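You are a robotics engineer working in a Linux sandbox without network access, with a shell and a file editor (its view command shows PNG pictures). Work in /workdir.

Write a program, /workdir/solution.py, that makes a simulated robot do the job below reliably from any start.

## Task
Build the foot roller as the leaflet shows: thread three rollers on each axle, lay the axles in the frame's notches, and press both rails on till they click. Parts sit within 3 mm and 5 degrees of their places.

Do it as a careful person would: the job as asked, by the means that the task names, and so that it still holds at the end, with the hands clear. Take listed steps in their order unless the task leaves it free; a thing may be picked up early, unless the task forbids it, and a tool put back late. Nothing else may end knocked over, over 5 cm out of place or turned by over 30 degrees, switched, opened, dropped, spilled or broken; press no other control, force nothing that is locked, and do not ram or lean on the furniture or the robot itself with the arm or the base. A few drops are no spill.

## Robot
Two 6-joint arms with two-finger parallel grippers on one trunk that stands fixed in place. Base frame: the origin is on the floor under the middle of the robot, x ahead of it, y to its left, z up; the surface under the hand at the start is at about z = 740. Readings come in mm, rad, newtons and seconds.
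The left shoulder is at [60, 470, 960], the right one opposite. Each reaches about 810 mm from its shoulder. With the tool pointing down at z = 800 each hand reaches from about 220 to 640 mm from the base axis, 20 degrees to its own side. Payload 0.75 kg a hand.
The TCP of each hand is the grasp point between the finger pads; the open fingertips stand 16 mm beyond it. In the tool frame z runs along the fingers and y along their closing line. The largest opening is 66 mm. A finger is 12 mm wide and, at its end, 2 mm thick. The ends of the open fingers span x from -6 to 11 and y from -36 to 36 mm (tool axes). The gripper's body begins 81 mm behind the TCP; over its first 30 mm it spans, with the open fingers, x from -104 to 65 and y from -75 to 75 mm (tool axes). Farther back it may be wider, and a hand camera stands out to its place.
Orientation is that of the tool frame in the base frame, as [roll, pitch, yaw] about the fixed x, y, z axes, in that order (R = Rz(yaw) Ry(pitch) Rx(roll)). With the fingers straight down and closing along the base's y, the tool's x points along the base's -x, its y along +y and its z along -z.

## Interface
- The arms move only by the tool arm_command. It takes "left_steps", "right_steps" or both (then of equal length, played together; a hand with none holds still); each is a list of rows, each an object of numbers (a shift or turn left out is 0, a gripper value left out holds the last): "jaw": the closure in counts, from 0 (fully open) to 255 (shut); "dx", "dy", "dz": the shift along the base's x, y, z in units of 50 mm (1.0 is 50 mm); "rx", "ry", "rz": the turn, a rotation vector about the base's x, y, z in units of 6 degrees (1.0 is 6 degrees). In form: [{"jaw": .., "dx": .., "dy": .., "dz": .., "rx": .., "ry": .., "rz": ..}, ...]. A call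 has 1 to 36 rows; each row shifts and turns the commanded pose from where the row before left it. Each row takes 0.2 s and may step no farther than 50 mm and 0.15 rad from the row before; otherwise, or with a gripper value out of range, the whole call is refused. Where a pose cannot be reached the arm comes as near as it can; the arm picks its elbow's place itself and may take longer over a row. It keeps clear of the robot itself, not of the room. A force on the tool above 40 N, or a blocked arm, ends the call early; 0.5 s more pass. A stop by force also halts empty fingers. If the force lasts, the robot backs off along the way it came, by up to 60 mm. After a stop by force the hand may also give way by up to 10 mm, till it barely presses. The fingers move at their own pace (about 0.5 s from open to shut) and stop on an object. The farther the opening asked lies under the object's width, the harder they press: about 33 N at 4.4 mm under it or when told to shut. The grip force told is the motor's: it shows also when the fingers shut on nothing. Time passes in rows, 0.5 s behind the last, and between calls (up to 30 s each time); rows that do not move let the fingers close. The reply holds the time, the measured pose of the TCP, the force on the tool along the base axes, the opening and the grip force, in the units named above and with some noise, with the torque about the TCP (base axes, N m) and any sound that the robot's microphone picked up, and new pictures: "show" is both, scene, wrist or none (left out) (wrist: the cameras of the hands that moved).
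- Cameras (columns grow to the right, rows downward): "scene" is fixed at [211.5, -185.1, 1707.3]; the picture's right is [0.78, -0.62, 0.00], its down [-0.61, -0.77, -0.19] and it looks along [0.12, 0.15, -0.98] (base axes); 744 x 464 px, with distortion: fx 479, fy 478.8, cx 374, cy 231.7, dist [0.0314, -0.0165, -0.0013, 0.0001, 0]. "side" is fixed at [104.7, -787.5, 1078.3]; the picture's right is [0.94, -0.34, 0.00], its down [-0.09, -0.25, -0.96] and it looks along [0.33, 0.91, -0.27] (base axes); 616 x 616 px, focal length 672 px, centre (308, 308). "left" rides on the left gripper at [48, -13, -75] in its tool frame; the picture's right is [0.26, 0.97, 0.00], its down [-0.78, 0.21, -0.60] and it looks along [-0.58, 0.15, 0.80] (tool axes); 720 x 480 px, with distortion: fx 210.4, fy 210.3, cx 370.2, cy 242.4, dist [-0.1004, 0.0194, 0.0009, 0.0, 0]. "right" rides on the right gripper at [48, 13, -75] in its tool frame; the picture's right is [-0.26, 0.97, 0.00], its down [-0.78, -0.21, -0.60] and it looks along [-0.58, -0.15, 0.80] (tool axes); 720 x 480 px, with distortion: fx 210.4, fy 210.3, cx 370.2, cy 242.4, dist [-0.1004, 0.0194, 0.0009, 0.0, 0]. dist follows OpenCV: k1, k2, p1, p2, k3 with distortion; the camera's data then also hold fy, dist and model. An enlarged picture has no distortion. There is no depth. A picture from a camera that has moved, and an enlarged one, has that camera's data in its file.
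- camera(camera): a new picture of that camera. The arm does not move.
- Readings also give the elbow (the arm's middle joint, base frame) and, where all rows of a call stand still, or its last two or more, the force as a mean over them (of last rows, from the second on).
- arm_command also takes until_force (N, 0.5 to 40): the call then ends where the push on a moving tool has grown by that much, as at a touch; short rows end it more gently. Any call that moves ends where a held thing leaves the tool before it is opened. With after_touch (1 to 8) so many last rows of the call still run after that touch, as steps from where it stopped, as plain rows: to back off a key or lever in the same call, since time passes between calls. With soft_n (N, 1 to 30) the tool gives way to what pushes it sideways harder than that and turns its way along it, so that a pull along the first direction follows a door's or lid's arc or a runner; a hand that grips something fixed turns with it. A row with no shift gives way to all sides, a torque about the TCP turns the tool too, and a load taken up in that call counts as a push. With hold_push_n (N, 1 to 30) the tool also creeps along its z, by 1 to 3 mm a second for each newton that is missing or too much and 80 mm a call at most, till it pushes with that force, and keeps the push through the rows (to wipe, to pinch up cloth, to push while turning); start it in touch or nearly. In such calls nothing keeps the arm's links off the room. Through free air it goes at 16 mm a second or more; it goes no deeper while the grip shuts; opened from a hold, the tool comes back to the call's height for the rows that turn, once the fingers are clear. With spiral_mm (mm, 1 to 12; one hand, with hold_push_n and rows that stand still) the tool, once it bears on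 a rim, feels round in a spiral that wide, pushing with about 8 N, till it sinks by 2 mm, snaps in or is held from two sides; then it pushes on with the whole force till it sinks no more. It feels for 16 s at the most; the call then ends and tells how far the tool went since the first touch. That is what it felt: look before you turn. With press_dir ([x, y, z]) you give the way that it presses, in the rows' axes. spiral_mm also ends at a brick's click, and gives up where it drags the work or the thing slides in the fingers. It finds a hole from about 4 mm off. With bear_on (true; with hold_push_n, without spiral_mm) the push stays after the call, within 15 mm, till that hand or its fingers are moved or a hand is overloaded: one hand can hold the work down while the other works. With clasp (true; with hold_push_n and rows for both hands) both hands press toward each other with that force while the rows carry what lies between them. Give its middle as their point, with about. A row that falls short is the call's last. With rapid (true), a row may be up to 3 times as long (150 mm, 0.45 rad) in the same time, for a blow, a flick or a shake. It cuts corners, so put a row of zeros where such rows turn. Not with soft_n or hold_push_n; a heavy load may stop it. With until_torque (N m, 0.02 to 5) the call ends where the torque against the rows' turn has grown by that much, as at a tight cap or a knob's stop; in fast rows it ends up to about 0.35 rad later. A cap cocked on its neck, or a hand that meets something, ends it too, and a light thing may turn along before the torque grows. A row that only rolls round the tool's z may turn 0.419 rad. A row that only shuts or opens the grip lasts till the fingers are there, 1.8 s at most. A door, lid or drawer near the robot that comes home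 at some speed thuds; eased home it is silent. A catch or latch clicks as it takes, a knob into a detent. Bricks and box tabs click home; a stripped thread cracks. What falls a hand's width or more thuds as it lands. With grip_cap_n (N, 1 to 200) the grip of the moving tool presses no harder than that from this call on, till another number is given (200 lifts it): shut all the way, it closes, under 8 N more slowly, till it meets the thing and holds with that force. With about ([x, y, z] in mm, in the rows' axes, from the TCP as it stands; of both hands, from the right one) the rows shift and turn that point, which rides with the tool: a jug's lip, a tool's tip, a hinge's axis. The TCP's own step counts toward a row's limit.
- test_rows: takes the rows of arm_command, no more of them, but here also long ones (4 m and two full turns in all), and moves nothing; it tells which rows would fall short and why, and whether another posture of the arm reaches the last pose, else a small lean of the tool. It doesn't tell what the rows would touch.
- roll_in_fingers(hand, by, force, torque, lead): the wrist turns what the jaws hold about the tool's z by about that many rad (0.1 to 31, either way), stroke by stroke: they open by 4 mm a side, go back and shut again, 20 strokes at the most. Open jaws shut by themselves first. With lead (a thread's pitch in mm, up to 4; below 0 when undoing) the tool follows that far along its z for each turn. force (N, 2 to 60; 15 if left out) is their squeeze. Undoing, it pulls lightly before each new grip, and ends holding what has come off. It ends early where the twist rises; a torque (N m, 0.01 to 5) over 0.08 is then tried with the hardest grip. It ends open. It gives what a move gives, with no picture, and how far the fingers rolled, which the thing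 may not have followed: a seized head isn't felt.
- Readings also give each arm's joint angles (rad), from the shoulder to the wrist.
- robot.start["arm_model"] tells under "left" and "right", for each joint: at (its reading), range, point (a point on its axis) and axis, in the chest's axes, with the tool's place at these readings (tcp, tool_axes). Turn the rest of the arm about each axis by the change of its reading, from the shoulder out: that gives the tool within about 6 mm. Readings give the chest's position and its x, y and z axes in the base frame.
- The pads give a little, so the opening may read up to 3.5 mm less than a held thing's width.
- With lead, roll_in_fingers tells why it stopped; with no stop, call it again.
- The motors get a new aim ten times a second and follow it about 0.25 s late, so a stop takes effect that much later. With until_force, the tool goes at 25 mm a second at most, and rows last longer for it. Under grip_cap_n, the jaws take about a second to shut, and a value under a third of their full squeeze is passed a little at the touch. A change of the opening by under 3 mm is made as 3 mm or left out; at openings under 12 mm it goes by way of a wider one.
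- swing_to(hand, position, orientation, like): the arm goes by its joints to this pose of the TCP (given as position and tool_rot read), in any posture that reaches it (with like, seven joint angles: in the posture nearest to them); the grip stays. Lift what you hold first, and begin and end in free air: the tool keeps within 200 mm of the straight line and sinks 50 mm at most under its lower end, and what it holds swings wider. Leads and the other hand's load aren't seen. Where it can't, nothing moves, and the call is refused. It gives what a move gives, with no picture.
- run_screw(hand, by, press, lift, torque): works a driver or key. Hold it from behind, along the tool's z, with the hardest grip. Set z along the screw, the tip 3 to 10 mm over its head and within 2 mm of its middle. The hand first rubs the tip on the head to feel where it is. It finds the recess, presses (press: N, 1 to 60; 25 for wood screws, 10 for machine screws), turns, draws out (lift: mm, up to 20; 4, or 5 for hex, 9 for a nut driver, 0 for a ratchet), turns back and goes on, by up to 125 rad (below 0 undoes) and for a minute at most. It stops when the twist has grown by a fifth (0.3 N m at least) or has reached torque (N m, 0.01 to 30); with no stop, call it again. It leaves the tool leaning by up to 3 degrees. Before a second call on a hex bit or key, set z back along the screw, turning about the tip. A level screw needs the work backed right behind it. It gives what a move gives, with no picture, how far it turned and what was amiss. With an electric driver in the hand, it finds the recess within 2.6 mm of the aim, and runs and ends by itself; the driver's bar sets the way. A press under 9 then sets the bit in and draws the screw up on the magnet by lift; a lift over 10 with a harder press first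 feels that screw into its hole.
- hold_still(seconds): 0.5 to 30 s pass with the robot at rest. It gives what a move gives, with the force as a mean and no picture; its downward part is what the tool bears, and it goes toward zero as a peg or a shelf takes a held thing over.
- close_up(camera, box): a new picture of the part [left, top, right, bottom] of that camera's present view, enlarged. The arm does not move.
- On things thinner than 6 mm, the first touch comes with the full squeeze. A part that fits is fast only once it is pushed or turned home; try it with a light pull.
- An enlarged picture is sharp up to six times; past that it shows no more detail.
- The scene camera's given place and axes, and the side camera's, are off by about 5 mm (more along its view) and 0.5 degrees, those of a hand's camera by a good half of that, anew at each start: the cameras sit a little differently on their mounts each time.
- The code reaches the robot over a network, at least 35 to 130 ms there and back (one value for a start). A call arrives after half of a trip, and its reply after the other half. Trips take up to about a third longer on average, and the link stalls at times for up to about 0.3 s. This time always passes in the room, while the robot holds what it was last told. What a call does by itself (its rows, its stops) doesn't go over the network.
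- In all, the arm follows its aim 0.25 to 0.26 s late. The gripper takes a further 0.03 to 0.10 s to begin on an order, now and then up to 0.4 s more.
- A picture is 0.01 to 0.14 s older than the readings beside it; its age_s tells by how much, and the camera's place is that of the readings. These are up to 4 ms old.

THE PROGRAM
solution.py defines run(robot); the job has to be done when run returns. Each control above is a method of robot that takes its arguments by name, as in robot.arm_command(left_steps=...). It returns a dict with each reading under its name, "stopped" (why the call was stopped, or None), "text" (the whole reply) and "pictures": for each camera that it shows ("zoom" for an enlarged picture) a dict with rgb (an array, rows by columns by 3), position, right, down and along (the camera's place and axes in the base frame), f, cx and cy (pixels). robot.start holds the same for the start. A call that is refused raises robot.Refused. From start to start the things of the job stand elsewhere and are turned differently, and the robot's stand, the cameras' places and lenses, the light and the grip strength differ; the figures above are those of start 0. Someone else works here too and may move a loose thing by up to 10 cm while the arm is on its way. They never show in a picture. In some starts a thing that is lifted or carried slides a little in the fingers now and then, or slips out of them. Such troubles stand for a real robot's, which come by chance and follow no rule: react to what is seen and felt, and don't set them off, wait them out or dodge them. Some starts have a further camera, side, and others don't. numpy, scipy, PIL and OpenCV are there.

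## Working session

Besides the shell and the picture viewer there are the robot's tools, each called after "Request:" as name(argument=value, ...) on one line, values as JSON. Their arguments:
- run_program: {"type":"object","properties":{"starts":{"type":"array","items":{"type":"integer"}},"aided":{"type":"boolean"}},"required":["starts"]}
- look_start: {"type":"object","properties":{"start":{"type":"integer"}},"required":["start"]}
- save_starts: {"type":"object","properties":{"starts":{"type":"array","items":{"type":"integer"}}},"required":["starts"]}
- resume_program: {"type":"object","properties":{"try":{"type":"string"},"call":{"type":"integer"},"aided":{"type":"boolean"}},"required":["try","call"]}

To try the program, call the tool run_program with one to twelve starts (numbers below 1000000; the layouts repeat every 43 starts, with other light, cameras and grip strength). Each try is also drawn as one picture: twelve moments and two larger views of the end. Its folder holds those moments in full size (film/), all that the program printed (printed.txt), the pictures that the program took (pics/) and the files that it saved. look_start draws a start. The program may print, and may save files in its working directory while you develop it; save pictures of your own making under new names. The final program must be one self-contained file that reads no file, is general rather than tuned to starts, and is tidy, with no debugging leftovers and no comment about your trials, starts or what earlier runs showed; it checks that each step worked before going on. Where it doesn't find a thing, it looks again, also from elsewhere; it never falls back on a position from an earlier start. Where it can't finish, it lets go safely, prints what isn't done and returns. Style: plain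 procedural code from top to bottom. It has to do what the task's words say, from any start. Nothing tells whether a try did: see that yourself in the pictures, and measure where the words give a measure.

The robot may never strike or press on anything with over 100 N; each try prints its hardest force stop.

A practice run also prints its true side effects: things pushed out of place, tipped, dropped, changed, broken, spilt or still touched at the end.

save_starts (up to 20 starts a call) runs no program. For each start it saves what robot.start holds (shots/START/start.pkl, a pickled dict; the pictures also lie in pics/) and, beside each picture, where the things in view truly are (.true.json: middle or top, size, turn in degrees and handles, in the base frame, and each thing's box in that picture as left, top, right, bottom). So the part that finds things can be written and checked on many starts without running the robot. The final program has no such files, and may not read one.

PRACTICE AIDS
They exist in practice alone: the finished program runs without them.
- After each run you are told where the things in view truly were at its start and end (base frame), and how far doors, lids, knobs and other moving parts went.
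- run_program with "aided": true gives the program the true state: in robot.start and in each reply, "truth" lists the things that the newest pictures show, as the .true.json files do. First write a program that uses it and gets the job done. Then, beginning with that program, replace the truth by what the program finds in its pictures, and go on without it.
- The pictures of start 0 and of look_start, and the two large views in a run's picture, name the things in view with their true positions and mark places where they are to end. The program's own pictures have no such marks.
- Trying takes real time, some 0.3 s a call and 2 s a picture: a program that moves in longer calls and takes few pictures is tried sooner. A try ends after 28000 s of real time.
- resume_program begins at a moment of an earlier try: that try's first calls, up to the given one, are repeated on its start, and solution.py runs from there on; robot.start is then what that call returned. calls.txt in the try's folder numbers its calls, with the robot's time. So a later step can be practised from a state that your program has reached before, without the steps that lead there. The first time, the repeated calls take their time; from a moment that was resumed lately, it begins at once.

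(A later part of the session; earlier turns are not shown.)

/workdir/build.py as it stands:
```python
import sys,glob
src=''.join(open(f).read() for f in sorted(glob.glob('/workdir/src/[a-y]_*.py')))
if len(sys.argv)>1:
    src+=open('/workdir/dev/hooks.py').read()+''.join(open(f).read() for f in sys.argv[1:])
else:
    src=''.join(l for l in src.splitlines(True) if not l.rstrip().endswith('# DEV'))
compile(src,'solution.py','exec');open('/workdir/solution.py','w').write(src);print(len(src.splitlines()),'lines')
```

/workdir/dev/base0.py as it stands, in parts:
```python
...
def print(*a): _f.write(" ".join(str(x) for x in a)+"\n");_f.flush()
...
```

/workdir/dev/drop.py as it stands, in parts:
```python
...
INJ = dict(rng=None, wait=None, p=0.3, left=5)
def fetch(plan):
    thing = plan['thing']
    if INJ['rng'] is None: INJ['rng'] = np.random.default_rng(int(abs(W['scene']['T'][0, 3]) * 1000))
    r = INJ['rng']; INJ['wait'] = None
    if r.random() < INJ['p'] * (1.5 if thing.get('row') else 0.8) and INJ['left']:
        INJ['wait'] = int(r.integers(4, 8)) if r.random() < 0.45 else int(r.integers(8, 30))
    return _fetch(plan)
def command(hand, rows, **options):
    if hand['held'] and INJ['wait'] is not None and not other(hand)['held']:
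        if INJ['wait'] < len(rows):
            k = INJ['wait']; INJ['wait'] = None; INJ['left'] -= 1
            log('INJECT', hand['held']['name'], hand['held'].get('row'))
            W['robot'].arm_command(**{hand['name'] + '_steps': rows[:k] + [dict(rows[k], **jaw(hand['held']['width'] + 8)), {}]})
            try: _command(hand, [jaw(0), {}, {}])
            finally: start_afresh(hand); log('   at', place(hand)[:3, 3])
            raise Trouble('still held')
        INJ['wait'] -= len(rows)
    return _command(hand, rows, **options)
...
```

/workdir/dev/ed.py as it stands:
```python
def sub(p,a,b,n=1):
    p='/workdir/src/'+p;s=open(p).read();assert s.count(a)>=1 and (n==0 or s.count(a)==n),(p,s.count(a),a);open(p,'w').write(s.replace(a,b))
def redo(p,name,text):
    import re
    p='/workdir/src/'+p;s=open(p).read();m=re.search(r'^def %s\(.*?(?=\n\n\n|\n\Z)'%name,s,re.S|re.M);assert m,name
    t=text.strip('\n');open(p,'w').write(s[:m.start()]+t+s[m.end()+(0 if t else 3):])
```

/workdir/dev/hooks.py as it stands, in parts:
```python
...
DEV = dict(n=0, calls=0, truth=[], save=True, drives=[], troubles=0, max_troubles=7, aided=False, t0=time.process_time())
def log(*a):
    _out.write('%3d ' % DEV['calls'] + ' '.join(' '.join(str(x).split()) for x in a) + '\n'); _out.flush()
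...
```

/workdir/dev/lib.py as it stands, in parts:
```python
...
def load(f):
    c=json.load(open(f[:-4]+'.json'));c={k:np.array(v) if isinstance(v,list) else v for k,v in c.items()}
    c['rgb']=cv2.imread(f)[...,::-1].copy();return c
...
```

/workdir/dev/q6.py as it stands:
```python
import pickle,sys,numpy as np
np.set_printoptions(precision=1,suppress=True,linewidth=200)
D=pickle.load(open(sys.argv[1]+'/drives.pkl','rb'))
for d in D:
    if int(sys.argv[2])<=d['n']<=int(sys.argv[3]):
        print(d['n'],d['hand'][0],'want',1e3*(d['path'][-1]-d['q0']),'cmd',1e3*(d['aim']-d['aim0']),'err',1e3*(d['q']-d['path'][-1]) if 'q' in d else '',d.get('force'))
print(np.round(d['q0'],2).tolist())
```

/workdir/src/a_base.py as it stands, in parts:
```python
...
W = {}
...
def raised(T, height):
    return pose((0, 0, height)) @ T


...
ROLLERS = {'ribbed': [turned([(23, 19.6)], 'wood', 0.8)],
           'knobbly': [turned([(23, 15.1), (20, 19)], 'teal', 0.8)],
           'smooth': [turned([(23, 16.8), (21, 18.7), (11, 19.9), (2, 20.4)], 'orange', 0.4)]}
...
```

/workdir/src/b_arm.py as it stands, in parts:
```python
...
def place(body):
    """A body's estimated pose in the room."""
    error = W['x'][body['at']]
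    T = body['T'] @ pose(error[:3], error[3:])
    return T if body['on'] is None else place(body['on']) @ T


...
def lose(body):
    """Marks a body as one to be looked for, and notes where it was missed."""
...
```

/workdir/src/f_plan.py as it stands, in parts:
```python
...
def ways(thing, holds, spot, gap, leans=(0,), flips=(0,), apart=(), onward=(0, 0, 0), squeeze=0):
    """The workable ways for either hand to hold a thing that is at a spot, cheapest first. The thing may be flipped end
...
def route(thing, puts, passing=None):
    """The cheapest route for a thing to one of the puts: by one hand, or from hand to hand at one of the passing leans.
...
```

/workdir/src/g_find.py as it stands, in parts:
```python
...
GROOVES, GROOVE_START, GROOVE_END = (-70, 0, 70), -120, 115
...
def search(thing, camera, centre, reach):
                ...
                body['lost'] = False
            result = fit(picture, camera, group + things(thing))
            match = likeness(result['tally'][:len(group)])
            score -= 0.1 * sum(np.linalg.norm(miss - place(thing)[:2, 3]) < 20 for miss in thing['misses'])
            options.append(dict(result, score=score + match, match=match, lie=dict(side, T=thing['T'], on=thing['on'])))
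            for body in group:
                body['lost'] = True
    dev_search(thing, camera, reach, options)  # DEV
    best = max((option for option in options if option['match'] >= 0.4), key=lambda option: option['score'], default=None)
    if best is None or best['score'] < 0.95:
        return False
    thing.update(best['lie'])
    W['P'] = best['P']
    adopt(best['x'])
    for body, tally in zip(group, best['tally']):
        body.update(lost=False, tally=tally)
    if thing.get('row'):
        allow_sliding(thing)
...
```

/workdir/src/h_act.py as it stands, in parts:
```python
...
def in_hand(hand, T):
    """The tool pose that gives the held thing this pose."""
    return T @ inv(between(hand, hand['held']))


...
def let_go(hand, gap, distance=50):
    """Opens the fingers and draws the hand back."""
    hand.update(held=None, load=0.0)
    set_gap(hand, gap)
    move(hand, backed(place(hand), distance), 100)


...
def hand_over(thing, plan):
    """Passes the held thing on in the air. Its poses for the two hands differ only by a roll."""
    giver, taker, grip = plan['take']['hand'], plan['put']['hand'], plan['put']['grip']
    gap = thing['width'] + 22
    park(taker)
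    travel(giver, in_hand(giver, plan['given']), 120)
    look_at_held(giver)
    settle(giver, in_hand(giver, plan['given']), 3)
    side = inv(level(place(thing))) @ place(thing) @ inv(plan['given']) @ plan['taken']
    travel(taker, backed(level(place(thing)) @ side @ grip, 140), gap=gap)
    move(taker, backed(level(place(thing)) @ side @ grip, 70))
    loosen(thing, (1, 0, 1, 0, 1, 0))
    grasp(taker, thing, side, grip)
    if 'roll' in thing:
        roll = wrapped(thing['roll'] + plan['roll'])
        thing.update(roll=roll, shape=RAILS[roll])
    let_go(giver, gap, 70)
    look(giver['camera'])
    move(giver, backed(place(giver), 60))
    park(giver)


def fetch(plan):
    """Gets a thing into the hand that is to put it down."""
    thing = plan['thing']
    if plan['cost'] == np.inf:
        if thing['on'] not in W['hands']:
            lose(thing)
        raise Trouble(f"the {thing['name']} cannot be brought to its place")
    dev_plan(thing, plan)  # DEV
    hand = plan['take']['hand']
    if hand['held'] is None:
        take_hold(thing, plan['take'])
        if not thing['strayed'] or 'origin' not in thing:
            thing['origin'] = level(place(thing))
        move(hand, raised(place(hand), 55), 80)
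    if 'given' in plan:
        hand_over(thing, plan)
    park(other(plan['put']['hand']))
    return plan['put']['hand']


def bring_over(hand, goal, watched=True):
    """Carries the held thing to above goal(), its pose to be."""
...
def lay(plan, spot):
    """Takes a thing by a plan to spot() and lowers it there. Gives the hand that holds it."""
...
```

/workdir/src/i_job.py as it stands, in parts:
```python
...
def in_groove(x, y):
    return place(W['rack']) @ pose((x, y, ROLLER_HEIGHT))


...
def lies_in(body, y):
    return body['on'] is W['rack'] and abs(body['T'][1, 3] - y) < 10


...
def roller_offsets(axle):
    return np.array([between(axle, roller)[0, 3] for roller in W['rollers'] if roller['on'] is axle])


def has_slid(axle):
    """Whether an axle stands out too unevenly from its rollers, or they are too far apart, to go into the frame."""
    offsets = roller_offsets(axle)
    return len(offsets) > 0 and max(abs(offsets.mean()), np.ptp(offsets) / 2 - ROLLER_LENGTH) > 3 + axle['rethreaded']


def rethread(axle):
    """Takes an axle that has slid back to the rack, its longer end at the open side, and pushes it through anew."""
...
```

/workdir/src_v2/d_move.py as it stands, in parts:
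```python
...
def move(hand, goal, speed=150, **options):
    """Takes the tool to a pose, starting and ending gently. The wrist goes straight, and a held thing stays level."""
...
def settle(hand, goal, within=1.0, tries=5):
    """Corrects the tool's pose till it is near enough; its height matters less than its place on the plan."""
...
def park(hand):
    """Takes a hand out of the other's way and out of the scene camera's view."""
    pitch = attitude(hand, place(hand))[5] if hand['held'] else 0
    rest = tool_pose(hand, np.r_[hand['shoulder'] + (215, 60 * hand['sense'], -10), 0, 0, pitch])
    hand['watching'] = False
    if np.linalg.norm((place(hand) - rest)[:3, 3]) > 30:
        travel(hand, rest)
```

```bash
cd /workdir && cat > /tmp/e3.py <<'EOF'
exec(open('/workdir/dev/ed.py').read())
sub('d_move.py',"(215, 60 * hand['sense'], -10)","(215, -20 * hand['sense'], -10)")
sub('g_find.py',"""    best = max((option for option in options if option['match'] >= 0.4), key=lambda option: option['score'], default=None)
""","""    least = 0.4 if thing['name'] in ROLLERS else 0.6  # any straight edge fits half of a long thing's outline
    best = max((option for option in options if option['match'] >= least), key=lambda option: option['score'], default=None)
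""")
sub('h_act.py',"""        move(hand, raised(place(hand), 55), 80)
""","""        try:
            move(hand, raised(place(hand), 55), 80)
        except Trouble:
            if hand['held']:  # it is stuck
                lose(thing)
                let_go(hand, plan['take']['gap'])
            raise
""")
sub('i_job.py',"""    offsets = roller_offsets(axle)
    x, flips = GROOVE_END - 32 - np.abs(offsets).max(), (0 if offsets.mean() > 0 else 180,)
    y = min(GROOVES, key=lambda y: any(lies_in(other, y) for other in W['axles'] if other is not axle))
    hand = lay(route(axle, ways(axle, axle['grips'], in_groove(x, y), 52, flips=flips)), lambda: in_groove(x, y))
""","""    offsets = roller_offsets(axle)
    y = min(GROOVES, key=lambda y: any(lies_in(other, y) for other in W['axles'] if other is not axle))
    puts = ways(axle, axle['grips'], in_groove(0, y), 52, flips=(0 if offsets.mean() > 0 else 180,))
    hand = lay(route(axle, puts), lambda: in_groove(0, y))
""")
sub('i_job.py',"""    offsets = roller_offsets(axle)
    return len""","""    offsets = roller_offsets(axle)
    if len(offsets): log('  offsets', offsets)  # DEV
    return len""")
EOF
python3 /tmp/e3.py; python3 - <<'EOF'
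import pickle,numpy as np
s=pickle.load(open('/workdir/shots/0/start.pkl','rb'))
for h in('left','right'):print(h,np.sign(s['arm_model'][h]['axis'][0][2]))
EOF
python3 dev/q4.py runs/032_start43 runs/032_start60; awk '$1>=860' runs/032_start43/out.txt | grep -B6 "TROUBLE" | cut -c1-200 | tail -12; grep -c . runs/032_start43/out.txt; grep "TROUBLE\|INJECT" runs/032_start43/out.txt | cut -c1-150
```

```text
left -1.0
right 1.0
start43 ax -0.3(+0.3) ro +0.1(+0.1) sp 93 | ax -0.1(+0.6) ro -0.0(+0.4) sp 92 | ax +0.2(-0.2) ro -0.1(-0.6) sp 93
start60 ax +1.1(+0.0) ro +0.5(+0.3) sp 93 | ax -0.0(+0.4) ro +1.0(+0.5) sp 95 | ax +0.4(+0.5) ro +1.4(+0.6) sp 92
619
 68 INJECT ribbed None
 70 TROUBLE still held | command < drive < settle < hover < lay < move_roller < thread_axles
 72 TROUBLE the ribbed slipped out of the fingers | command < command < drive < move < travel < park < stand_back
121 INJECT smooth None
124 TROUBLE the smooth slipped out of the fingers | command < command < drive < move < travel < bring_over < lay < move_roller < thread_axles
261 INJECT axle None
264 TROUBLE the axle slipped out of the fingers | command < command < drive < move < travel < hand_over < fetch < fetch < skewer < thread_axles
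282 INJECT axle None
285 TROUBLE the axle slipped out of the fingers | command < command < drive < move < travel < hand_over < fetch < fetch < skewer < thread_axles
299 INJECT axle None
302 TROUBLE the axle slipped out of the fingers | command < command < drive < move < fetch < fetch < skewer < thread_axles
324 TROUBLE something is in the way of the right hand | settle < hand_over < fetch < fetch < skewer < thread_axles
```

```bash
cd /workdir && awk '$1>=303 && $1<=345' runs/032_start43/out.txt | cut -c1-200 | grep -v CKPT | head -24; python3 dev/q6.py runs/032_start43 317 325 | cut -c1-200
```

```text
306 search axle scene 165 1.52/0.90@[ 438. -253. 766. -18. 0.]
306 PLAN axle cost 7.9 take right[ 328. -214. 775. -19. 0. -27.] off -28 put left[297. 85. 776. 0. -0. -0.] off 28 give right[ 427. -128. 871. 80. 38. -24.] off -28 left[ 208. 46. 870. -100. 38. -0.] 
309 look 66 right f210 *fin:29/35 *fin:34/36 fra:60/65 sta:37/40 axl:42/43 axl:30/38 axl:35/43
314 look 67 right f210 *fin:30/35 *fin:34/36 fra:55/57 sta:51/56 axl:46/48 axl:19/39 axl:31/48
317 grasp right axle miss [ 0.2 -0.2 -0.9] gap 6.5
321 look 68 scene f2190 *fin:12/16 rac:91/91 fra:121/127 sta:1/1 rai:177/177 kno:26/43 smo:20/21 kno:34/34 kno:12/12 *axl:70/81
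322 look 69 right f210 *fin:13/13 *fin:27/30 rac:1/2 fra:68/72 rai:42/54 kno:2/3 rib:3/5 *axl:21/35
322 TRUE axle [339.0, -21.0, 839.0] 162.0 81 est-true [3.4 2.9 0.8] hd 74.6 pitch -8.8
324 TROUBLE something is in the way of the right hand | settle < hand_over < fetch < fetch < skewer < thread_axles
325 PLAN axle cost 2.4 take right[ 274. -410. 941. -3. 0. -13.] off -28 put right[ 322. -230. 772. 0. 0. -23.] off -28
328 look 70 scene f2278 fra:189/193 sta:13/18 rai:88/88 axl:1/4
329 look 71 right f210 *fin:12/13 *fin:27/30 rac:9/9 fra:90/97 sta:44/59 kno:3/3 *axl:27/35 axl:37/43 axl:37/39
329 TRUE axle [419.0, -238.0, 818.0] 90.0 88 est-true [ 5.7 2.3 -0.2] hd -0.4 pitch -2.7
335 look 72 scene f2353 fra:198/204 sta:9/10 rai:128/128 axl:17/25
336 look 73 right f210 *fin:10/13 *fin:27/30 rac:1/2 fra:62/72 sta:43/46 kno:3/3 *axl:31/37 axl:17/36 axl:15/33
336 TRUE axle [424.0, -232.0, 776.0] 90.0 89 est-true [ 5.9 3.2 -0.5] hd 0.3 pitch -0.4
341 over 12 [-1.7 -1.2 -0.7 -0.1 -0. -0.2]
318 r want [   0.  -141.8  -12.8  147.9  114.1 -181.6] cmd [  -0.6 -169.4  -17.5  160.1  114.7 -195.4] err [ -3.7   6.1  -8.4 -42.3   8.8  45.6] [ 1.9  0.3 -8.3]
319 r want [ -0.  -59.3 -17.7  56.2  59.5 -74.7] cmd [ -1.1 -57.1 -21.1  41.6  62.  -57.1] err [ -0.3  10.4 -17.9 -22.6  11.2  22.1] [ 4.2  4.3 -7.4]
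320 r want [   -9.9   376.6  -587.   1508.6   478.3 -2455.4] cmd [   -9.7   401.3  -593.7  1505.5   484.2 -2448.7] err [  11.9   -2.7    9.3 -151.3  -51.6  178.7] [-10.9  -9.7   1.7]
323 r want [  -9.     8.6  -14.9  150.6   50.5 -178.5] cmd [ -5.5   7.7 -12.2  32.5  26.9 -27.8] err [   5.3   -2.1    5.9 -116.6  -31.5  145.9] [-10.8  -9.7   2.1]
324 r want [  -5.2    2.3   -6.   116.6   31.5 -146. ] cmd [ -3.6   1.6  -4.3  28.   22.1 -28.1] err [  2.2  -0.9   0.5 -91.6 -15.  128.2] [-9.9 -8.1  0.1]
325 r want [ -487.3 -1063.5   977.5  -823.8  -325.1  1035.8] cmd [ -486.6 -1069.9   990.4  -898.2  -334.3  1140. ] err [ 33.3  26.3  10.7 -46.3  34.9  88.8] [ 9.7  3.3 -1.9]
[0.72, 0.85, 0.94, -0.04, 1.15, 0.27]
```

```bash
cd /workdir && python3 - <<'EOF'
exec(open('/workdir/dev/ed.py').read())
sub('h_act.py',"settle(giver, in_hand(giver, plan['given']), 3)","settle(giver, in_hand(giver, plan['given']), 3, tries=2)")
p='/workdir/dev/drop.py';s=open(p).read()
s=s.replace("if r.random() < INJ['p'] * (1.5 if thing.get('row') else 0.8) and INJ['left']:","if r.random() < (0.35 if thing.get('row') else 0.7 if thing['name'] == 'rail' else 0.2) and INJ['left'] and not thing.get('dropped'):")
s=s.replace("INJ['left'] -= 1\n","INJ['left'] -= 1; hand['held']['dropped'] = True\n")
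open(p,'w').write(s)
EOF
python3 build.py dev/drop.py
```

```text
1896 lines
```

Request:
run_program(starts=[46,71,66,52,57,50], aided=true)

```text
start 46: the program ran to its end; ended at 529 s after 351 calls; force stops 0; side effects: none; picture: runs/033_start46/film.png
truly, at the start (base frame, mm): roller frame middle [398.0, -150.0, 766.0], turned -90.0 degrees; roller axle middle [370.0, -281.0, 762.0], turned -90.0 degrees; ribbed roller middle [302.0, 175.0, 768.0], turned -90.0 degrees; knobbly roller middle [302.0, 105.0, 768.0], turned -90.0 degrees; ribbed roller middle [380.0, 175.0, 768.0], turned -90.0 degrees; roller axle middle [370.0, -321.0, 762.0], turned -90.0 degrees; knobbly roller middle [380.0, 105.0, 768.0], turned -90.0 degrees; smooth roller middle [458.0, 175.0, 768.0], turned -90.0 degrees; knobbly roller middle [380.0, 35.0, 768.0], turned -90.0 degrees; roller axle middle [370.0, -357.0, 762.0], turned -90.0 degrees; ribbed roller middle [458.0, 105.0, 768.0], turned -90.0 degrees; knobbly roller middle [458.0, 35.0, 768.0], turned -90.0 degrees; ribbed roller middle [302.0, 35.0, 768.0], turned -90.0 degrees; keeper rail middle [251.0, -391.0, 747.0], turned 128.0 degrees; keeper rail middle [231.0, -173.0, 747.0], turned -108.0 degrees; leaflet middle [625.0, -129.0, 873.0], turned -91.0 degrees
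truly, at the end (base frame, mm): roller frame middle [398.0, -150.0, 766.0], turned -90.0 degrees; roller axle middle [370.0, -281.0, 762.0], turned -90.0 degrees; ribbed roller middle [266.0, 107.0, 769.0], turned -70.0 degrees; knobbly roller middle [343.0, 175.0, 768.0], turned -90.0 degrees; ribbed roller middle [389.0, 175.0, 768.0], turned -90.0 degrees; roller axle middle [426.0, 35.0, 767.0], turned -90.0 degrees; knobbly roller middle [389.0, 105.0, 768.0], turned -90.0 degrees; smooth roller middle [426.0, 35.0, 768.0], turned -90.0 degrees; knobbly roller middle [380.0, 35.0, 768.0], turned -90.0 degrees; roller axle middle [370.0, -357.0, 762.0], turned -90.0 degrees; ribbed roller middle [458.0, 105.0, 768.0], turned -90.0 degrees; knobbly roller middle [472.0, 35.0, 768.0], turned -90.0 degrees; ribbed roller middle [304.0, 70.0, 768.0], turned -89.0 degrees; keeper rail middle [251.0, -391.0, 747.0], turned 128.0 degrees; keeper rail middle [231.0, -173.0, 747.0], turned -108.0 degrees; star knob middle [285.0, -545.0, 750.0], turned 90.0 degrees
Trouble: the ribbed slipped out of the fingers
Trouble: the ribbed is no longer where it was
Trouble: something is in the way of the left hand
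Trouble: the ribbed is no longer where it was
Trouble: the ribbed cannot be brought to its place
Trouble: the ribbed cannot be brought to its place
Trouble: the ribbed cannot be brought to its place
Trouble: the ribbed cannot be brought to its place
Trouble: the smooth is no longer where it was
Trouble: the left hand did not get where it was sent
Trouble: the knobbly slipped out of the fingers
Trouble: something is in the way of the left hand
Trouble: the left hand did not get where it was sent
Trouble: the ribbed is no longer where it was
enough

start 71: the program ran to its end; ended at 1396 s after 1069 calls; force stops 1, the hardest at 40 N; side effects: roller rail is still touched; picture: runs/033_start71/film.png
truly, at the start (base frame, mm): roller frame middle [566.0, -68.0, 766.0], turned -93.0 degrees; roller axle middle [520.0, -231.0, 762.0], turned -90.0 degrees; ribbed roller middle [452.0, 225.0, 768.0], turned -90.0 degrees; knobbly roller middle [452.0, 155.0, 768.0], turned -90.0 degrees; ribbed roller middle [530.0, 225.0, 768.0], turned -90.0 degrees; roller axle middle [520.0, -271.0, 762.0], turned -90.0 degrees; knobbly roller middle [530.0, 155.0, 768.0], turned -90.0 degrees; smooth roller middle [608.0, 225.0, 768.0], turned -90.0 degrees; knobbly roller middle [530.0, 85.0, 768.0], turned -90.0 degrees; roller axle middle [520.0, -307.0, 762.0], turned -90.0 degrees; ribbed roller middle [608.0, 155.0, 768.0], turned -90.0 degrees; knobbly roller middle [608.0, 85.0, 768.0], turned -90.0 degrees; ribbed roller middle [452.0, 85.0, 768.0], turned -90.0 degrees; keeper rail middle [352.0, 87.0, 747.0], turned -105.0 degrees; keeper rail middle [360.0, -230.0, 747.0], turned 101.0 degrees; cover plate middle [570.0, 580.0, 802.0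], turned -90.0 degrees
truly, at the end (base frame, mm): roller frame middle [456.0, -102.0, 766.0], turned -95.0 degrees; roller axle middle [454.0, -102.0, 779.0], turned -95.0 degrees; ribbed roller middle [495.0, -161.0, 778.0], turned 85.0 degrees; knobbly roller middle [460.0, -48.0, 778.0], turned -95.0 degrees; ribbed roller middle [506.0, -52.0, 778.0], turned -95.0 degrees; roller axle middle [453.0, -157.0, 779.0], turned 85.0 degrees; knobbly roller middle [450.0, -157.0, 778.0], turned 85.0 degrees; smooth roller middle [455.0, -102.0, 778.0], turned -95.0 degrees; knobbly roller middle [409.0, -98.0, 778.0], turned -95.0 degrees; roller axle middle [463.0, -48.0, 779.0], turned 85.0 degrees; ribbed roller middle [404.0, -153.0, 778.0], turned 85.0 degrees; knobbly roller middle [501.0, -106.0, 778.0], turned -95.0 degrees; ribbed roller middle [414.0, -43.0, 778.0], turned -95.0 degrees; keeper rail middle [350.0, 79.0, 811.0], turned -105.0 degrees; keeper rail middle [377.0, -95.0, 792.0], turned 85.0 degrees; clamp knob middle [570.0, 540.0, 817.0], turned -90.0 degrees
Trouble: the smooth slipped out of the fingers
Trouble: stopped in row 2 (left hand): the force on the tool passed its limit at 40 N (the readings are from after the stop); the commanded pose is now the measured one
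Trouble: the axle slipped out of the fingers
Trouble: the axle slipped out of the fingers
Trouble: the axle slipped out of the fingers
Trouble: the axle slipped out of the fingers
Trouble: the axle slipped out of the fingers
Trouble: the axle slipped out of the fingers
Trouble: the rail slipped out of the fingers
Trouble: the rail does not go into its place
Trouble: the rail does not go into its place
Trouble: something is in the way of the right hand
Trouble: the right hand did not get where it was sent
Trouble: the right hand did not get where it was sent
enough

start 66: the program ran to its end; ended at 993 s after 745 calls; force stops 1, the hardest at 40 N; side effects: none; picture: runs/033_start66/film.png
truly, at the start (base frame, mm): roller frame middle [461.0, -101.0, 766.0], turned 2.0 degrees; roller axle middle [420.0, -231.0, 762.0], turned -90.0 degrees; ribbed roller middle [352.0, 225.0, 768.0], turned -90.0 degrees; knobbly roller middle [352.0, 155.0, 768.0], turned -90.0 degrees; ribbed roller middle [430.0, 225.0, 768.0], turned -90.0 degrees; roller axle middle [420.0, -271.0, 762.0], turned -90.0 degrees; knobbly roller middle [430.0, 155.0, 768.0], turned -90.0 degrees; smooth roller middle [508.0, 225.0, 768.0], turned -90.0 degrees; knobbly roller middle [430.0, 85.0, 768.0], turned -90.0 degrees; roller axle middle [420.0, -307.0, 762.0], turned -90.0 degrees; ribbed roller middle [508.0, 155.0, 768.0], turned -90.0 degrees; knobbly roller middle [508.0, 85.0, 768.0], turned -90.0 degrees; ribbed roller middle [352.0, 85.0, 768.0], turned -90.0 degrees; keeper rail middle [237.0, -37.0, 747.0], turned 92.0 degrees; keeper rail middle [327.0, -69.0, 747.0], turned -92.0 degrees; leaflet middle [678.0, -54.0, 873.0], turned -90.0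 degrees
truly, at the end (base frame, mm): roller frame middle [461.0, -101.0, 766.0], turned 2.0 degrees; roller axle middle [461.0, -100.0, 779.0], turned -178.0 degrees; ribbed roller middle [514.0, -53.0, 778.0], turned -178.0 degrees; knobbly roller middle [406.0, -105.0, 778.0], turned -178.0 degrees; ribbed roller middle [407.0, -151.0, 778.0], turned -178.0 degrees; roller axle middle [515.0, -98.0, 779.0], turned -178.0 degrees; knobbly roller middle [515.0, -99.0, 778.0], turned -178.0 degrees; smooth roller middle [461.0, -101.0, 778.0], turned -178.0 degrees; knobbly roller middle [459.0, -55.0, 778.0], turned -178.0 degrees; roller axle middle [406.0, -104.0, 779.0], turned 2.0 degrees; ribbed roller middle [517.0, -145.0, 778.0], turned -178.0 degrees; knobbly roller middle [462.0, -147.0, 778.0], turned -178.0 degrees; ribbed roller middle [405.0, -59.0, 778.0], turned -178.0 degrees; keeper rail middle [464.0, -180.0, 792.0], turned 2.0 degrees; keeper rail middle [458.0, -22.0, 792.0], turned -178.0 degrees; star knob middle [335.0, -495.0, 750.0], turned 90.0 degrees
Trouble: stopped in row 4 (right hand): the force on the tool passed its limit at 40 N (the readings are from after the stop); the commanded pose is now the measured one
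Trouble: the rail slipped out of the fingers
The foot roller is built.

start 52: the program ran to its end; ended at 1167 s after 850 calls; force stops 0; side effects: none; picture: runs/033_start52/film.png
truly, at the start (base frame, mm): roller frame middle [561.0, 61.0, 766.0], turned -88.0 degrees; roller axle middle [520.0, -81.0, 762.0], turned -90.0 degrees; ribbed roller middle [452.0, 375.0, 768.0], turned -90.0 degrees; knobbly roller middle [452.0, 305.0, 768.0], turned -90.0 degrees; ribbed roller middle [530.0, 375.0, 768.0], turned -90.0 degrees; roller axle middle [520.0, -121.0, 762.0], turned -90.0 degrees; knobbly roller middle [530.0, 305.0, 768.0], turned -90.0 degrees; smooth roller middle [608.0, 375.0, 768.0], turned -90.0 degrees; knobbly roller middle [530.0, 235.0, 768.0], turned -90.0 degrees; roller axle middle [520.0, -157.0, 762.0], turned -90.0 degrees; ribbed roller middle [608.0, 305.0, 768.0], turned -90.0 degrees; knobbly roller middle [608.0, 235.0, 768.0], turned -90.0 degrees; ribbed roller middle [452.0, 235.0, 768.0], turned -90.0 degrees; keeper rail middle [354.0, 49.0, 747.0], turned -100.0 degrees; keeper rail middle [408.0, 0.0, 747.0], turned 88.0 degrees; star knob middle [435.0, -345.0, 750.0], turned 90.0 degrees
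truly, at the end (base frame, mm): roller frame middle [531.0, 88.0, 766.0], turned -89.0 degrees; roller axle middle [531.0, 87.0, 779.0], turned 91.0 degrees; ribbed roller middle [487.0, 32.0, 778.0], turned -89.0 degrees; knobbly roller middle [576.0, 235.0, 768.0], turned -90.0 degrees; ribbed roller middle [622.0, 235.0, 768.0], turned -90.0 degrees; roller axle middle [532.0, 33.0, 779.0], turned -89.0 degrees; knobbly roller middle [533.0, 33.0, 778.0], turned -89.0 degrees; smooth roller middle [531.0, 87.0, 778.0], turned -89.0 degrees; knobbly roller middle [485.0, 86.0, 778.0], turned -89.0 degrees; roller axle middle [577.0, 235.0, 767.0], turned 90.0 degrees; ribbed roller middle [579.0, 34.0, 778.0], turned -89.0 degrees; knobbly roller middle [577.0, 88.0, 778.0], turned -89.0 degrees; ribbed roller middle [530.0, 235.0, 768.0], turned -90.0 degrees; keeper rail middle [354.0, 49.0, 747.0], turned -100.0 degrees; keeper rail middle [408.0, 0.0, 747.0], turned 88.0 degrees; stack weight middle [410.0, -480.0, 746.0], turned -87.0 degrees
Trouble: the ribbed is no longer where it was
Trouble: the axle slipped out of the fingers
Trouble: the axle is no longer where it was
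Trouble: the axle cannot be found
Trouble: the axle cannot be found
Trouble: the axle cannot be found
Trouble: the axle cannot be found
Trouble: the axle cannot be found
Trouble: the axle cannot be found
Trouble: the axle cannot be found
Trouble: the axle cannot be found
Trouble: the axle cannot be found
Trouble: the axle cannot be found
Trouble: the axle cannot be found
enough

start 57: the program ran to its end; ended at 1597 s after 1155 calls; force stops 1, the hardest at 40 N; side effects: roller on the floor; picture: runs/033_start57/film.png
truly, at the start (base frame, mm): roller frame middle [556.0, -72.0, 766.0], turned -91.0 degrees; roller axle middle [520.0, -231.0, 762.0], turned -90.0 degrees; ribbed roller middle [452.0, 225.0, 768.0], turned -90.0 degrees; knobbly roller middle [452.0, 155.0, 768.0], turned -90.0 degrees; ribbed roller middle [530.0, 225.0, 768.0], turned -90.0 degrees; roller axle middle [520.0, -271.0, 762.0], turned -90.0 degrees; knobbly roller middle [530.0, 155.0, 768.0], turned -90.0 degrees; smooth roller middle [608.0, 225.0, 768.0], turned -90.0 degrees; knobbly roller middle [530.0, 85.0, 768.0], turned -90.0 degrees; roller axle middle [520.0, -307.0, 762.0], turned -90.0 degrees; ribbed roller middle [608.0, 155.0, 768.0], turned -90.0 degrees; knobbly roller middle [608.0, 85.0, 768.0], turned -90.0 degrees; ribbed roller middle [452.0, 85.0, 768.0], turned -90.0 degrees; keeper rail middle [351.0, 198.0, 747.0], turned -105.0 degrees; keeper rail middle [406.0, -99.0, 747.0], turned -93.0 degrees; pulley wheel middle [540.0, 765.0, 749.0], turned 90.0 degrees
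truly, at the end (base frame, mm): roller frame middle [444.0, -115.0, 766.0], turned -90.0 degrees; roller axle middle [446.0, -114.0, 779.0], turned 90.0 degrees; ribbed roller middle [490.0, -169.0, 778.0], turned 90.0 degrees; knobbly roller middle [447.0, -59.0, 778.0], turned 90.0 degrees; ribbed roller middle [399.0, -59.0, 778.0], turned 90.0 degrees; roller axle middle [445.0, -169.0, 779.0], turned -90.0 degrees; knobbly roller middle [444.0, -169.0, 778.0], turned 90.0 degrees; smooth roller middle [444.0, -114.0, 778.0], turned 90.0 degrees; knobbly roller middle [490.0, -114.0, 778.0], turned 90.0 degrees; roller axle middle [444.0, -59.0, 779.0], turned 90.0 degrees; ribbed roller middle [398.0, -169.0, 778.0], turned 90.0 degrees; knobbly roller middle [397.0, -114.0, 778.0], turned 90.0 degrees; ribbed roller middle [341.0, -239.0, 19.0], turned -54.0 degrees; keeper rail middle [523.0, -115.0, 792.0], turned -90.0 degrees; keeper rail middle [365.0, -114.0, 792.0], turned -90.0 degrees; star knob middle [435.0, -495.0, 750.0], turned 90.0 degrees
Trouble: the axle slipped out of the fingers
Trouble: the axle slipped out of the fingers
Trouble: the axle slipped out of the fingers
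Trouble: the axle did not come between the fingers
Trouble: the axle cannot be found
Trouble: the axle is no longer where it was
Trouble: the axle did not come between the fingers
Trouble: stopped in row 5 (right hand): the force on the tool passed its limit at 40 N (the readings are from after the stop); the commanded pose is now the measured one
Trouble: the axle slipped out of the fingers
Trouble: the rail slipped out of the fingers
Trouble: the rail slipped out of the fingers
The foot roller is built.

start 50: the program ran to its end; ended at 1127 s after 852 calls; force stops 0; side effects: none; picture: runs/033_start50/film.png
truly, at the start (base frame, mm): roller frame middle [500.0, -43.0, 766.0], turned -90.0 degrees; roller axle middle [470.0, -181.0, 762.0], turned -90.0 degrees; ribbed roller middle [402.0, 275.0, 768.0], turned -90.0 degrees; knobbly roller middle [402.0, 205.0, 768.0], turned -90.0 degrees; ribbed roller middle [480.0, 275.0, 768.0], turned -90.0 degrees; roller axle middle [470.0, -220.0, 762.0], turned -90.0 degrees; knobbly roller middle [480.0, 205.0, 768.0], turned -90.0 degrees; smooth roller middle [558.0, 275.0, 768.0], turned -90.0 degrees; knobbly roller middle [480.0, 135.0, 768.0], turned -90.0 degrees; roller axle middle [470.0, -257.0, 762.0], turned -90.0 degrees; ribbed roller middle [558.0, 205.0, 768.0], turned -90.0 degrees; knobbly roller middle [558.0, 135.0, 768.0], turned -90.0 degrees; ribbed roller middle [402.0, 135.0, 768.0], turned -90.0 degrees; keeper rail middle [316.0, 302.0, 747.0], turned 77.0 degrees; keeper rail middle [363.0, -100.0, 747.0], turned 85.0 degrees; scrap tray middle [490.0, 430.0, 755.0], turned -88.0 degrees
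truly, at the end (base frame, mm): roller frame middle [415.0, -49.0, 766.0], turned -95.0 degrees; roller axle middle [414.0, -49.0, 779.0], turned 85.0 degrees; ribbed roller middle [364.0, -100.0, 778.0], turned -95.0 degrees; knobbly roller middle [421.0, 6.0, 778.0], turned -95.0 degrees; ribbed roller middle [467.0, 2.0, 778.0], turned -95.0 degrees; roller axle middle [410.0, -104.0, 779.0], turned -95.0 degrees; knobbly roller middle [410.0, -104.0, 778.0], turned -95.0 degrees; smooth roller middle [416.0, -49.0, 778.0], turned -95.0 degrees; knobbly roller middle [369.0, -45.0, 778.0], turned -95.0 degrees; roller axle middle [420.0, 7.0, 779.0], turned 85.0 degrees; ribbed roller middle [456.0, -108.0, 778.0], turned -95.0 degrees; knobbly roller middle [462.0, -53.0, 778.0], turned -95.0 degrees; ribbed roller middle [375.0, 11.0, 778.0], turned -95.0 degrees; keeper rail middle [494.0, -56.0, 792.0], turned -95.0 degrees; keeper rail middle [336.0, -42.0, 792.0], turned 85.0 degrees; star knob middle [385.0, -445.0, 750.0], turned 90.0 degrees
Trouble: the axle slipped out of the fingers
Trouble: the axle slipped out of the fingers
Trouble: the axle slipped out of the fingers
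Trouble: the rail slipped out of the fingers
The foot roller is built.
```

```bash
cd /workdir; grep "INJECT\|TROUBLE\|PLAN\|search\|   at \|TRUE rib" runs/033_start46/out.txt | awk '$1>=20' | cut -c1-200 | sed 's/command < //g' | head -60
```

```text
 33 TRUE ribbed [302.0, 35.0, 768.0] -90.0 90 est-true [ 3.6 -2.7 -0. ] hd -0.9 pitch 0.4
 33 TRUE ribbed [380.0, 175.0, 768.0] -90.0 90 est-true [ 4.4 -4.1 0.4] hd -0.9 pitch 0.4
 33 TRUE ribbed [302.0, 175.0, 768.0] -90.0 90 est-true [ 5.3 -2.9 -0.1] hd -0.9 pitch 0.4
 33 TRUE ribbed [458.0, 105.0, 768.0] -90.0 90 est-true [ 7.7 -5.1 1. ] hd -0.9 pitch 0.4
 46 TRUE ribbed [458.0, 105.0, 768.0] -90.0 90 est-true [ 7. -5.6 0.8] hd -0.9 pitch 0.3
 46 PLAN ribbed cost 1.6 take left[310. 172. 776. -1. 0. -0.] off 0 put left[292. 102. 776. -1. -0. -0.] off 0
 64 TRUE ribbed [285.0, 105.0, 823.0] -90.0 90 est-true [ 2.7 -3.3 -0.5] hd -1.0 pitch 0.1
 67 TRUE ribbed [287.0, 106.0, 781.0] -90.0 90 est-true [ 2.5 -3.7 -0.7] hd -0.7 pitch 0.0
 73 TRUE ribbed [286.0, 105.0, 768.0] -90.0 90 est-true [ 3. -3.2 -0.1] hd -0.8 pitch 0.3
 73 PLAN knobbly cost 1.6 take left[348. 101. 776. -1. 0. -0.] off 0 put left[331. 171. 776. -1. -0. -0.] off 0
109 TRUE ribbed [341.0, 35.0, 768.0] -90.0 90 est-true [ 0.9 -4.2 0.1] hd -0.9 pitch 0.2
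109 PLAN smooth cost 1.6 take left[464. 169. 776. -1. 0. -0.] off 0 put left[289. 32. 776. -1. -0. -0.] off 0
146 TRUE ribbed [389.0, 175.0, 768.0] -90.0 90 est-true [ 0.9 -5. 0.1] hd -0.9 pitch 0.2
146 PLAN ribbed cost 1.6 take left[346. 31. 776. -1. 0. -0.] off 0 put left[293. 172. 776. -1. -0. -0.] off 0
156 INJECT ribbed None
159 TROUBLE the ribbed slipped out of the fingers | drive < move < travel < bring_over < lay < move_roller < thread_axles
163 search ribbed scene 165 1.29/0.50@[317. 67. 767. -20. 0.] 1.37/0.75@[327. 12. 776. -90. 0.]
163 PLAN ribbed cost 8.6 take left[398. -10. 787. -72. -17. 12.] off 0 put left[ 409. 170. 776. -181. 0. -36.] off 0
165 TROUBLE the ribbed is no longer where it was | confirm < grasp < take_hold < fetch < fetch < lay < move_roller < thread_axles
169 search ribbed scene 165 1.29/0.50@[317. 66. 767. -20. 0.]
169 PLAN ribbed cost 15.2 take left[362. 181. 776. -20. -36. -0.] off 0 put left[ 286. 172. 775. -181. 0. 0.] off 0
179 TROUBLE something is in the way of the left hand | settle < grasp < take_hold < fetch < fetch < lay < move_roller < thread_axles
182 PLAN ribbed cost 16.5 take left[358. 180. 777. -21. -36. 0.] off 0 put left[ 286. 172. 775. -181. 0. 0.] off 0
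185 TROUBLE the ribbed is no longer where it was | confirm < grasp < take_hold < fetch < fetch < lay < move_roller < thread_axles
189 search ribbed scene 165 1.25/0.50@[311. 64. 767. 0. 0.]
189 TROUBLE the ribbed cannot be brought to its place | fetch < fetch < lay < move_roller < thread_axles
190 search ribbed scene 165 1.15/0.50@[310. 64. 767. 0. 0.]
190 TROUBLE the ribbed cannot be brought to its place | fetch < fetch < lay < move_roller < thread_axles
191 search ribbed scene 165 1.04/0.50@[310. 64. 767. 0. 0.]
191 TROUBLE the ribbed cannot be brought to its place | fetch < fetch < lay < move_roller < thread_axles
192 search ribbed scene 165 0.96/0.50@[311. 64. 767. 0. 0.]
192 TROUBLE the ribbed cannot be brought to its place | fetch < fetch < lay < move_roller < thread_axles
192 search ribbed scene 165 0.85/0.50@[311. 64. 767. 0. 0.]
192 search ribbed scene 480 0.76/0.50@[311. 65. 767. 0. 0.]
194 search ribbed left 260 0.84/0.50@[311. 63. 767. 0. 0.] 1.34/0.60@[-91. 70. 28. 0. 0.]
200 TROUBLE the smooth is no longer where it was | confirm < push_along < close_up_row < move_roller < thread_axles
205 search smooth scene 165 1.87/0.93@[221. 33. 760. 10. 0.] 1.18/0.33@[221. 32. 760. 80. 0.] 1.25/0.40@[220. 33. 760. -70. 0.] 1.12/0.29@[221. 33. 760. -20. 0.]
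205 PLAN smooth cost 5.9 take left[ 251. 81. 769. -170. 12. -12.] off -0 put left[ 372. 31. 776. -181. 0. -12.] off -0
237 TROUBLE the left hand did not get where it was sent | move < let_go < move_roller < thread_axles
253 PLAN knobbly cost 5.8 take left[393. 30. 776. -1. 0. -0.] off 0 put left[292. 32. 776. -1. -0. -0.] off 0
269 INJECT knobbly None
272 TROUBLE the knobbly slipped out of the fingers | drive < move < hover < lay < move_roller < thread_axles
276 search knobbly scene 165 1.50/0.56@[-101. -70. 28. 0. 0.] 1.41/0.56@[-100. -70. 28. 0. 0.] 1.40/0.56@[-100. -70. 28. 0. 0.] 1.40/0.56@[-101. -70. 28. 0. 0.]
287 PLAN axle cost 5.0 take right[ 344. -378. 772. -1. 15. 0.] off -28 put right[246. 32. 776. -1. -0. -0.] off -28
344 TROUBLE something is in the way of the left hand | settle < push_along < close_up_row < skewer < thread_axles
345 TROUBLE the left hand did not get where it was sent | move < stand_back
351 TROUBLE the ribbed is no longer where it was | confirm < push_along < close_up_row < skewer < thread_axles
```

View /workdir/runs/033_start46/film.png

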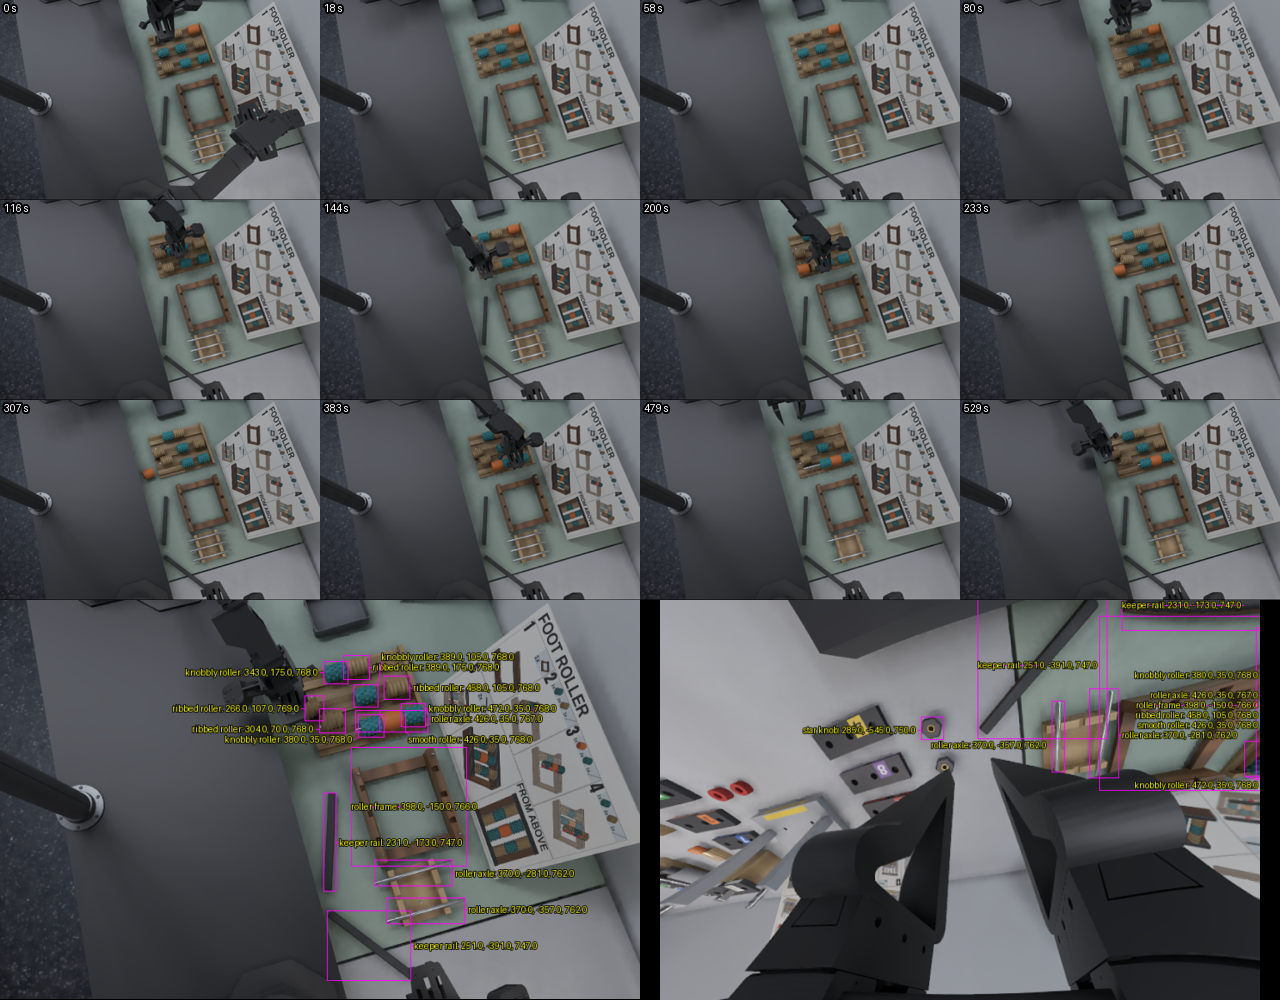

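```bash
cd /workdir && f(){ grep "INJECT\|TROUBLE\|PLAN\|search\|   at \|offsets\|grasp\|$4" runs/033_start$1/out.txt | awk -v a=$2 -v b=$3 '$1>=a && $1<=b' | cut -c1-170 | sed 's/command < //g;s/< fetch < fetch//'; }; grep -n "INJECT\|TROUBLE" runs/033_start52/out.txt | cut -c1-120 | head -5; f 52 590 660 "TRUE axle" | head -30; echo; grep "INJECT\|TROUBLE" runs/033_start57/out.txt | cut -c1-120| sed 's/command < //g'
```

```text
284:423 TROUBLE the ribbed is no longer where it was | confirm < skewer < thread_axles
374:532 INJECT axle ('knobbly', 'smooth', 'knobbly')
376:535 TROUBLE the axle slipped out of the fingers | command < command < drive < move < fetch < fetch < seat < lay_axle
446:628 TROUBLE the axle is no longer where it was | confirm < push_along < push_through < rethread < lay_axles
462:650 TROUBLE the axle cannot be found | find_lost < survey
595 grasp left axle miss [ 0.2 -0.1 -0.2] gap 38.8
601 TRUE axle [530.0, 237.0, 824.0] 91.0 90 est-true [ 5.8 -0.7 0.5] hd -0.1 pitch 0.9
605 TRUE axle [530.0, 235.0, 779.0] 87.0 91 est-true [ 5.8 -0.1 1.4] hd 0.0 pitch -1.4
625 TRUE axle [577.0, 235.0, 767.0] 90.0 90 est-true [-41. -0.6 1.4] hd -0.0 pitch -0.1
628 TROUBLE the axle is no longer where it was | confirm < push_along < push_through < rethread < lay_axles
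632 search axle scene 165 0.99/0.48@[686. 149. 744. -90. 0.] 0.95/0.49@[686. 86. 744. 86. 0.]
632 search axle scene 480 1.24/0.47@[689. 75. 744. -90. 0.]
634 search axle left 260 0.99/0.32@[755. -7. 744. -30. 0.] 0.78/0.14@[551. 504. 744. 2. 0.]
636 search axle scene 165 0.98/0.46@[686. 148. 744. -90. 0.] 0.95/0.49@[686. 88. 744. 86. 0.]
636 search axle scene 480 1.20/0.47@[686. 75. 744. -90. 0.]
638 search axle left 260 0.46/0.11@[260. 305. 744. 62. 0.] 0.44/0.11@[276. 330. 744. 66. 0.]
640 search axle scene 165 1.04/0.48@[687. 148. 744. -86. 0.] 1.01/0.46@[688. 103. 744. -90. 0.]
640 search axle scene 480 1.22/0.47@[689. 80. 744. -90. 0.] 1.13/0.45@[689. 55. 744. 86. 0.] 1.08/0.47@[689. 102. 744. -86. 0.]
643 search axle right 260 1.04/0.44@[759. 525. 744. 2. 0.] 1.08/0.54@[760. 411. 744. 38. 0.] 0.61/0.11@[825. 387. 744. -90. 0.]
645 search axle scene 165 1.00/0.48@[687. 149. 744. -90. 0.] 0.94/0.48@[689. 121. 744. 86. 0.]
645 search axle scene 480 1.24/0.47@[689. 77. 744. -90. 0.]
647 search axle right 260 0.57/0.07@[ 248. -285. 744. -62. 0.] 0.58/0.10@[122. -52. 744. -66. 0.] 0.96/0.49@[ 448. -217. 744. -2. 0.] 0.55/0.08@[ 308. -388. 744. -58. 0.]
649 search axle scene 165 0.99/0.46@[687. 93. 744. -90. 0.] 1.00/0.48@[686. 145. 744. -86. 0.]
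649 search axle scene 480 1.24/0.47@[689. 77. 744. -90. 0.] 1.12/0.47@[689. 55. 744. 86. 0.]
650 TROUBLE the axle cannot be found | find_lost < survey
652 search axle scene 165 1.31/0.48@[686. 80. 744. -90. 0.] 1.17/0.48@[688. 58. 744. 86. 0.]
652 search axle scene 480 1.24/0.47@[689. 77. 744. -90. 0.] 1.12/0.47@[689. 55. 744. 86. 0.]
654 search axle left 260 1.10/0.27@[799. -58. 744. -26. 0.] 1.14/0.32@[796. -12. 744. -22. 0.] 0.89/0.25@[765. -0. 744. -18. 0.]
656 search axle scene 165 1.31/0.48@[686. 92. 744. -90. 0.] 1.23/0.49@[687. 62. 744. 86. 0.]
656 search axle scene 480 1.22/0.47@[686. 93. 744. -90. 0.] 1.18/0.47@[686. 64. 744. 86. 0.]
658 search axle left 260 0.42/0.07@[256. 305. 744. 62. 0.] 0.45/0.12@[274. 333. 744. 66. 0.]
660 search axle scene 165 1.26/0.48@[686. 91. 744. -90. 0.] 1.19/0.48@[689. 55. 744. 86. 0.]
660 search axle scene 480 1.22/0.47@[689. 77. 744. -90. 0.] 1.15/0.47@[689. 55. 744. 86. 0.] 1.09/0.47@[689. 100. 744. -86. 0.]

233 INJECT axle None
236 TROUBLE the axle slipped out of the fingers | drive < move < travel < hand_over < fetch < fetch 
345 INJECT axle None
348 TROUBLE the axle slipped out of the fingers | drive < move < travel < hand_over < fetch < fetch 
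678 INJECT axle ('ribbed', 'knobbly', 'ribbed')
681 TROUBLE the axle slipped out of the fingers | drive < move < travel < bring_over < seat < lay_ax
704 TROUBLE the axle did not come between the fingers | grasp < take_hold < fetch < fetch < seat < lay_axles
732 TROUBLE the axle cannot be found | find_lost < survey
743 TROUBLE the axle is no longer where it was | confirm < grasp < take_hold < fetch < fetch < lay < rethread < lay_axle
761 TROUBLE the axle did not come between the fingers | grasp < take_hold < fetch < fetch < lay < rethread < lay_axles
784 TROUBLE stopped in row 5 (right hand): the force on the tool passed its limit at 40 N (the readings are from after t
800 TROUBLE the axle slipped out of the fingers | drive < move < fetch < fetch < lay < rethread < la
950 INJECT rail None
953 TROUBLE the rail slipped out of the fingers | drive < move < fetch < fetch < seat < fit_rails
1083 INJECT rail None
1086 TROUBLE the rail slipped out of the fingers | drive < move < travel < bring_over < seat < fit_r
```

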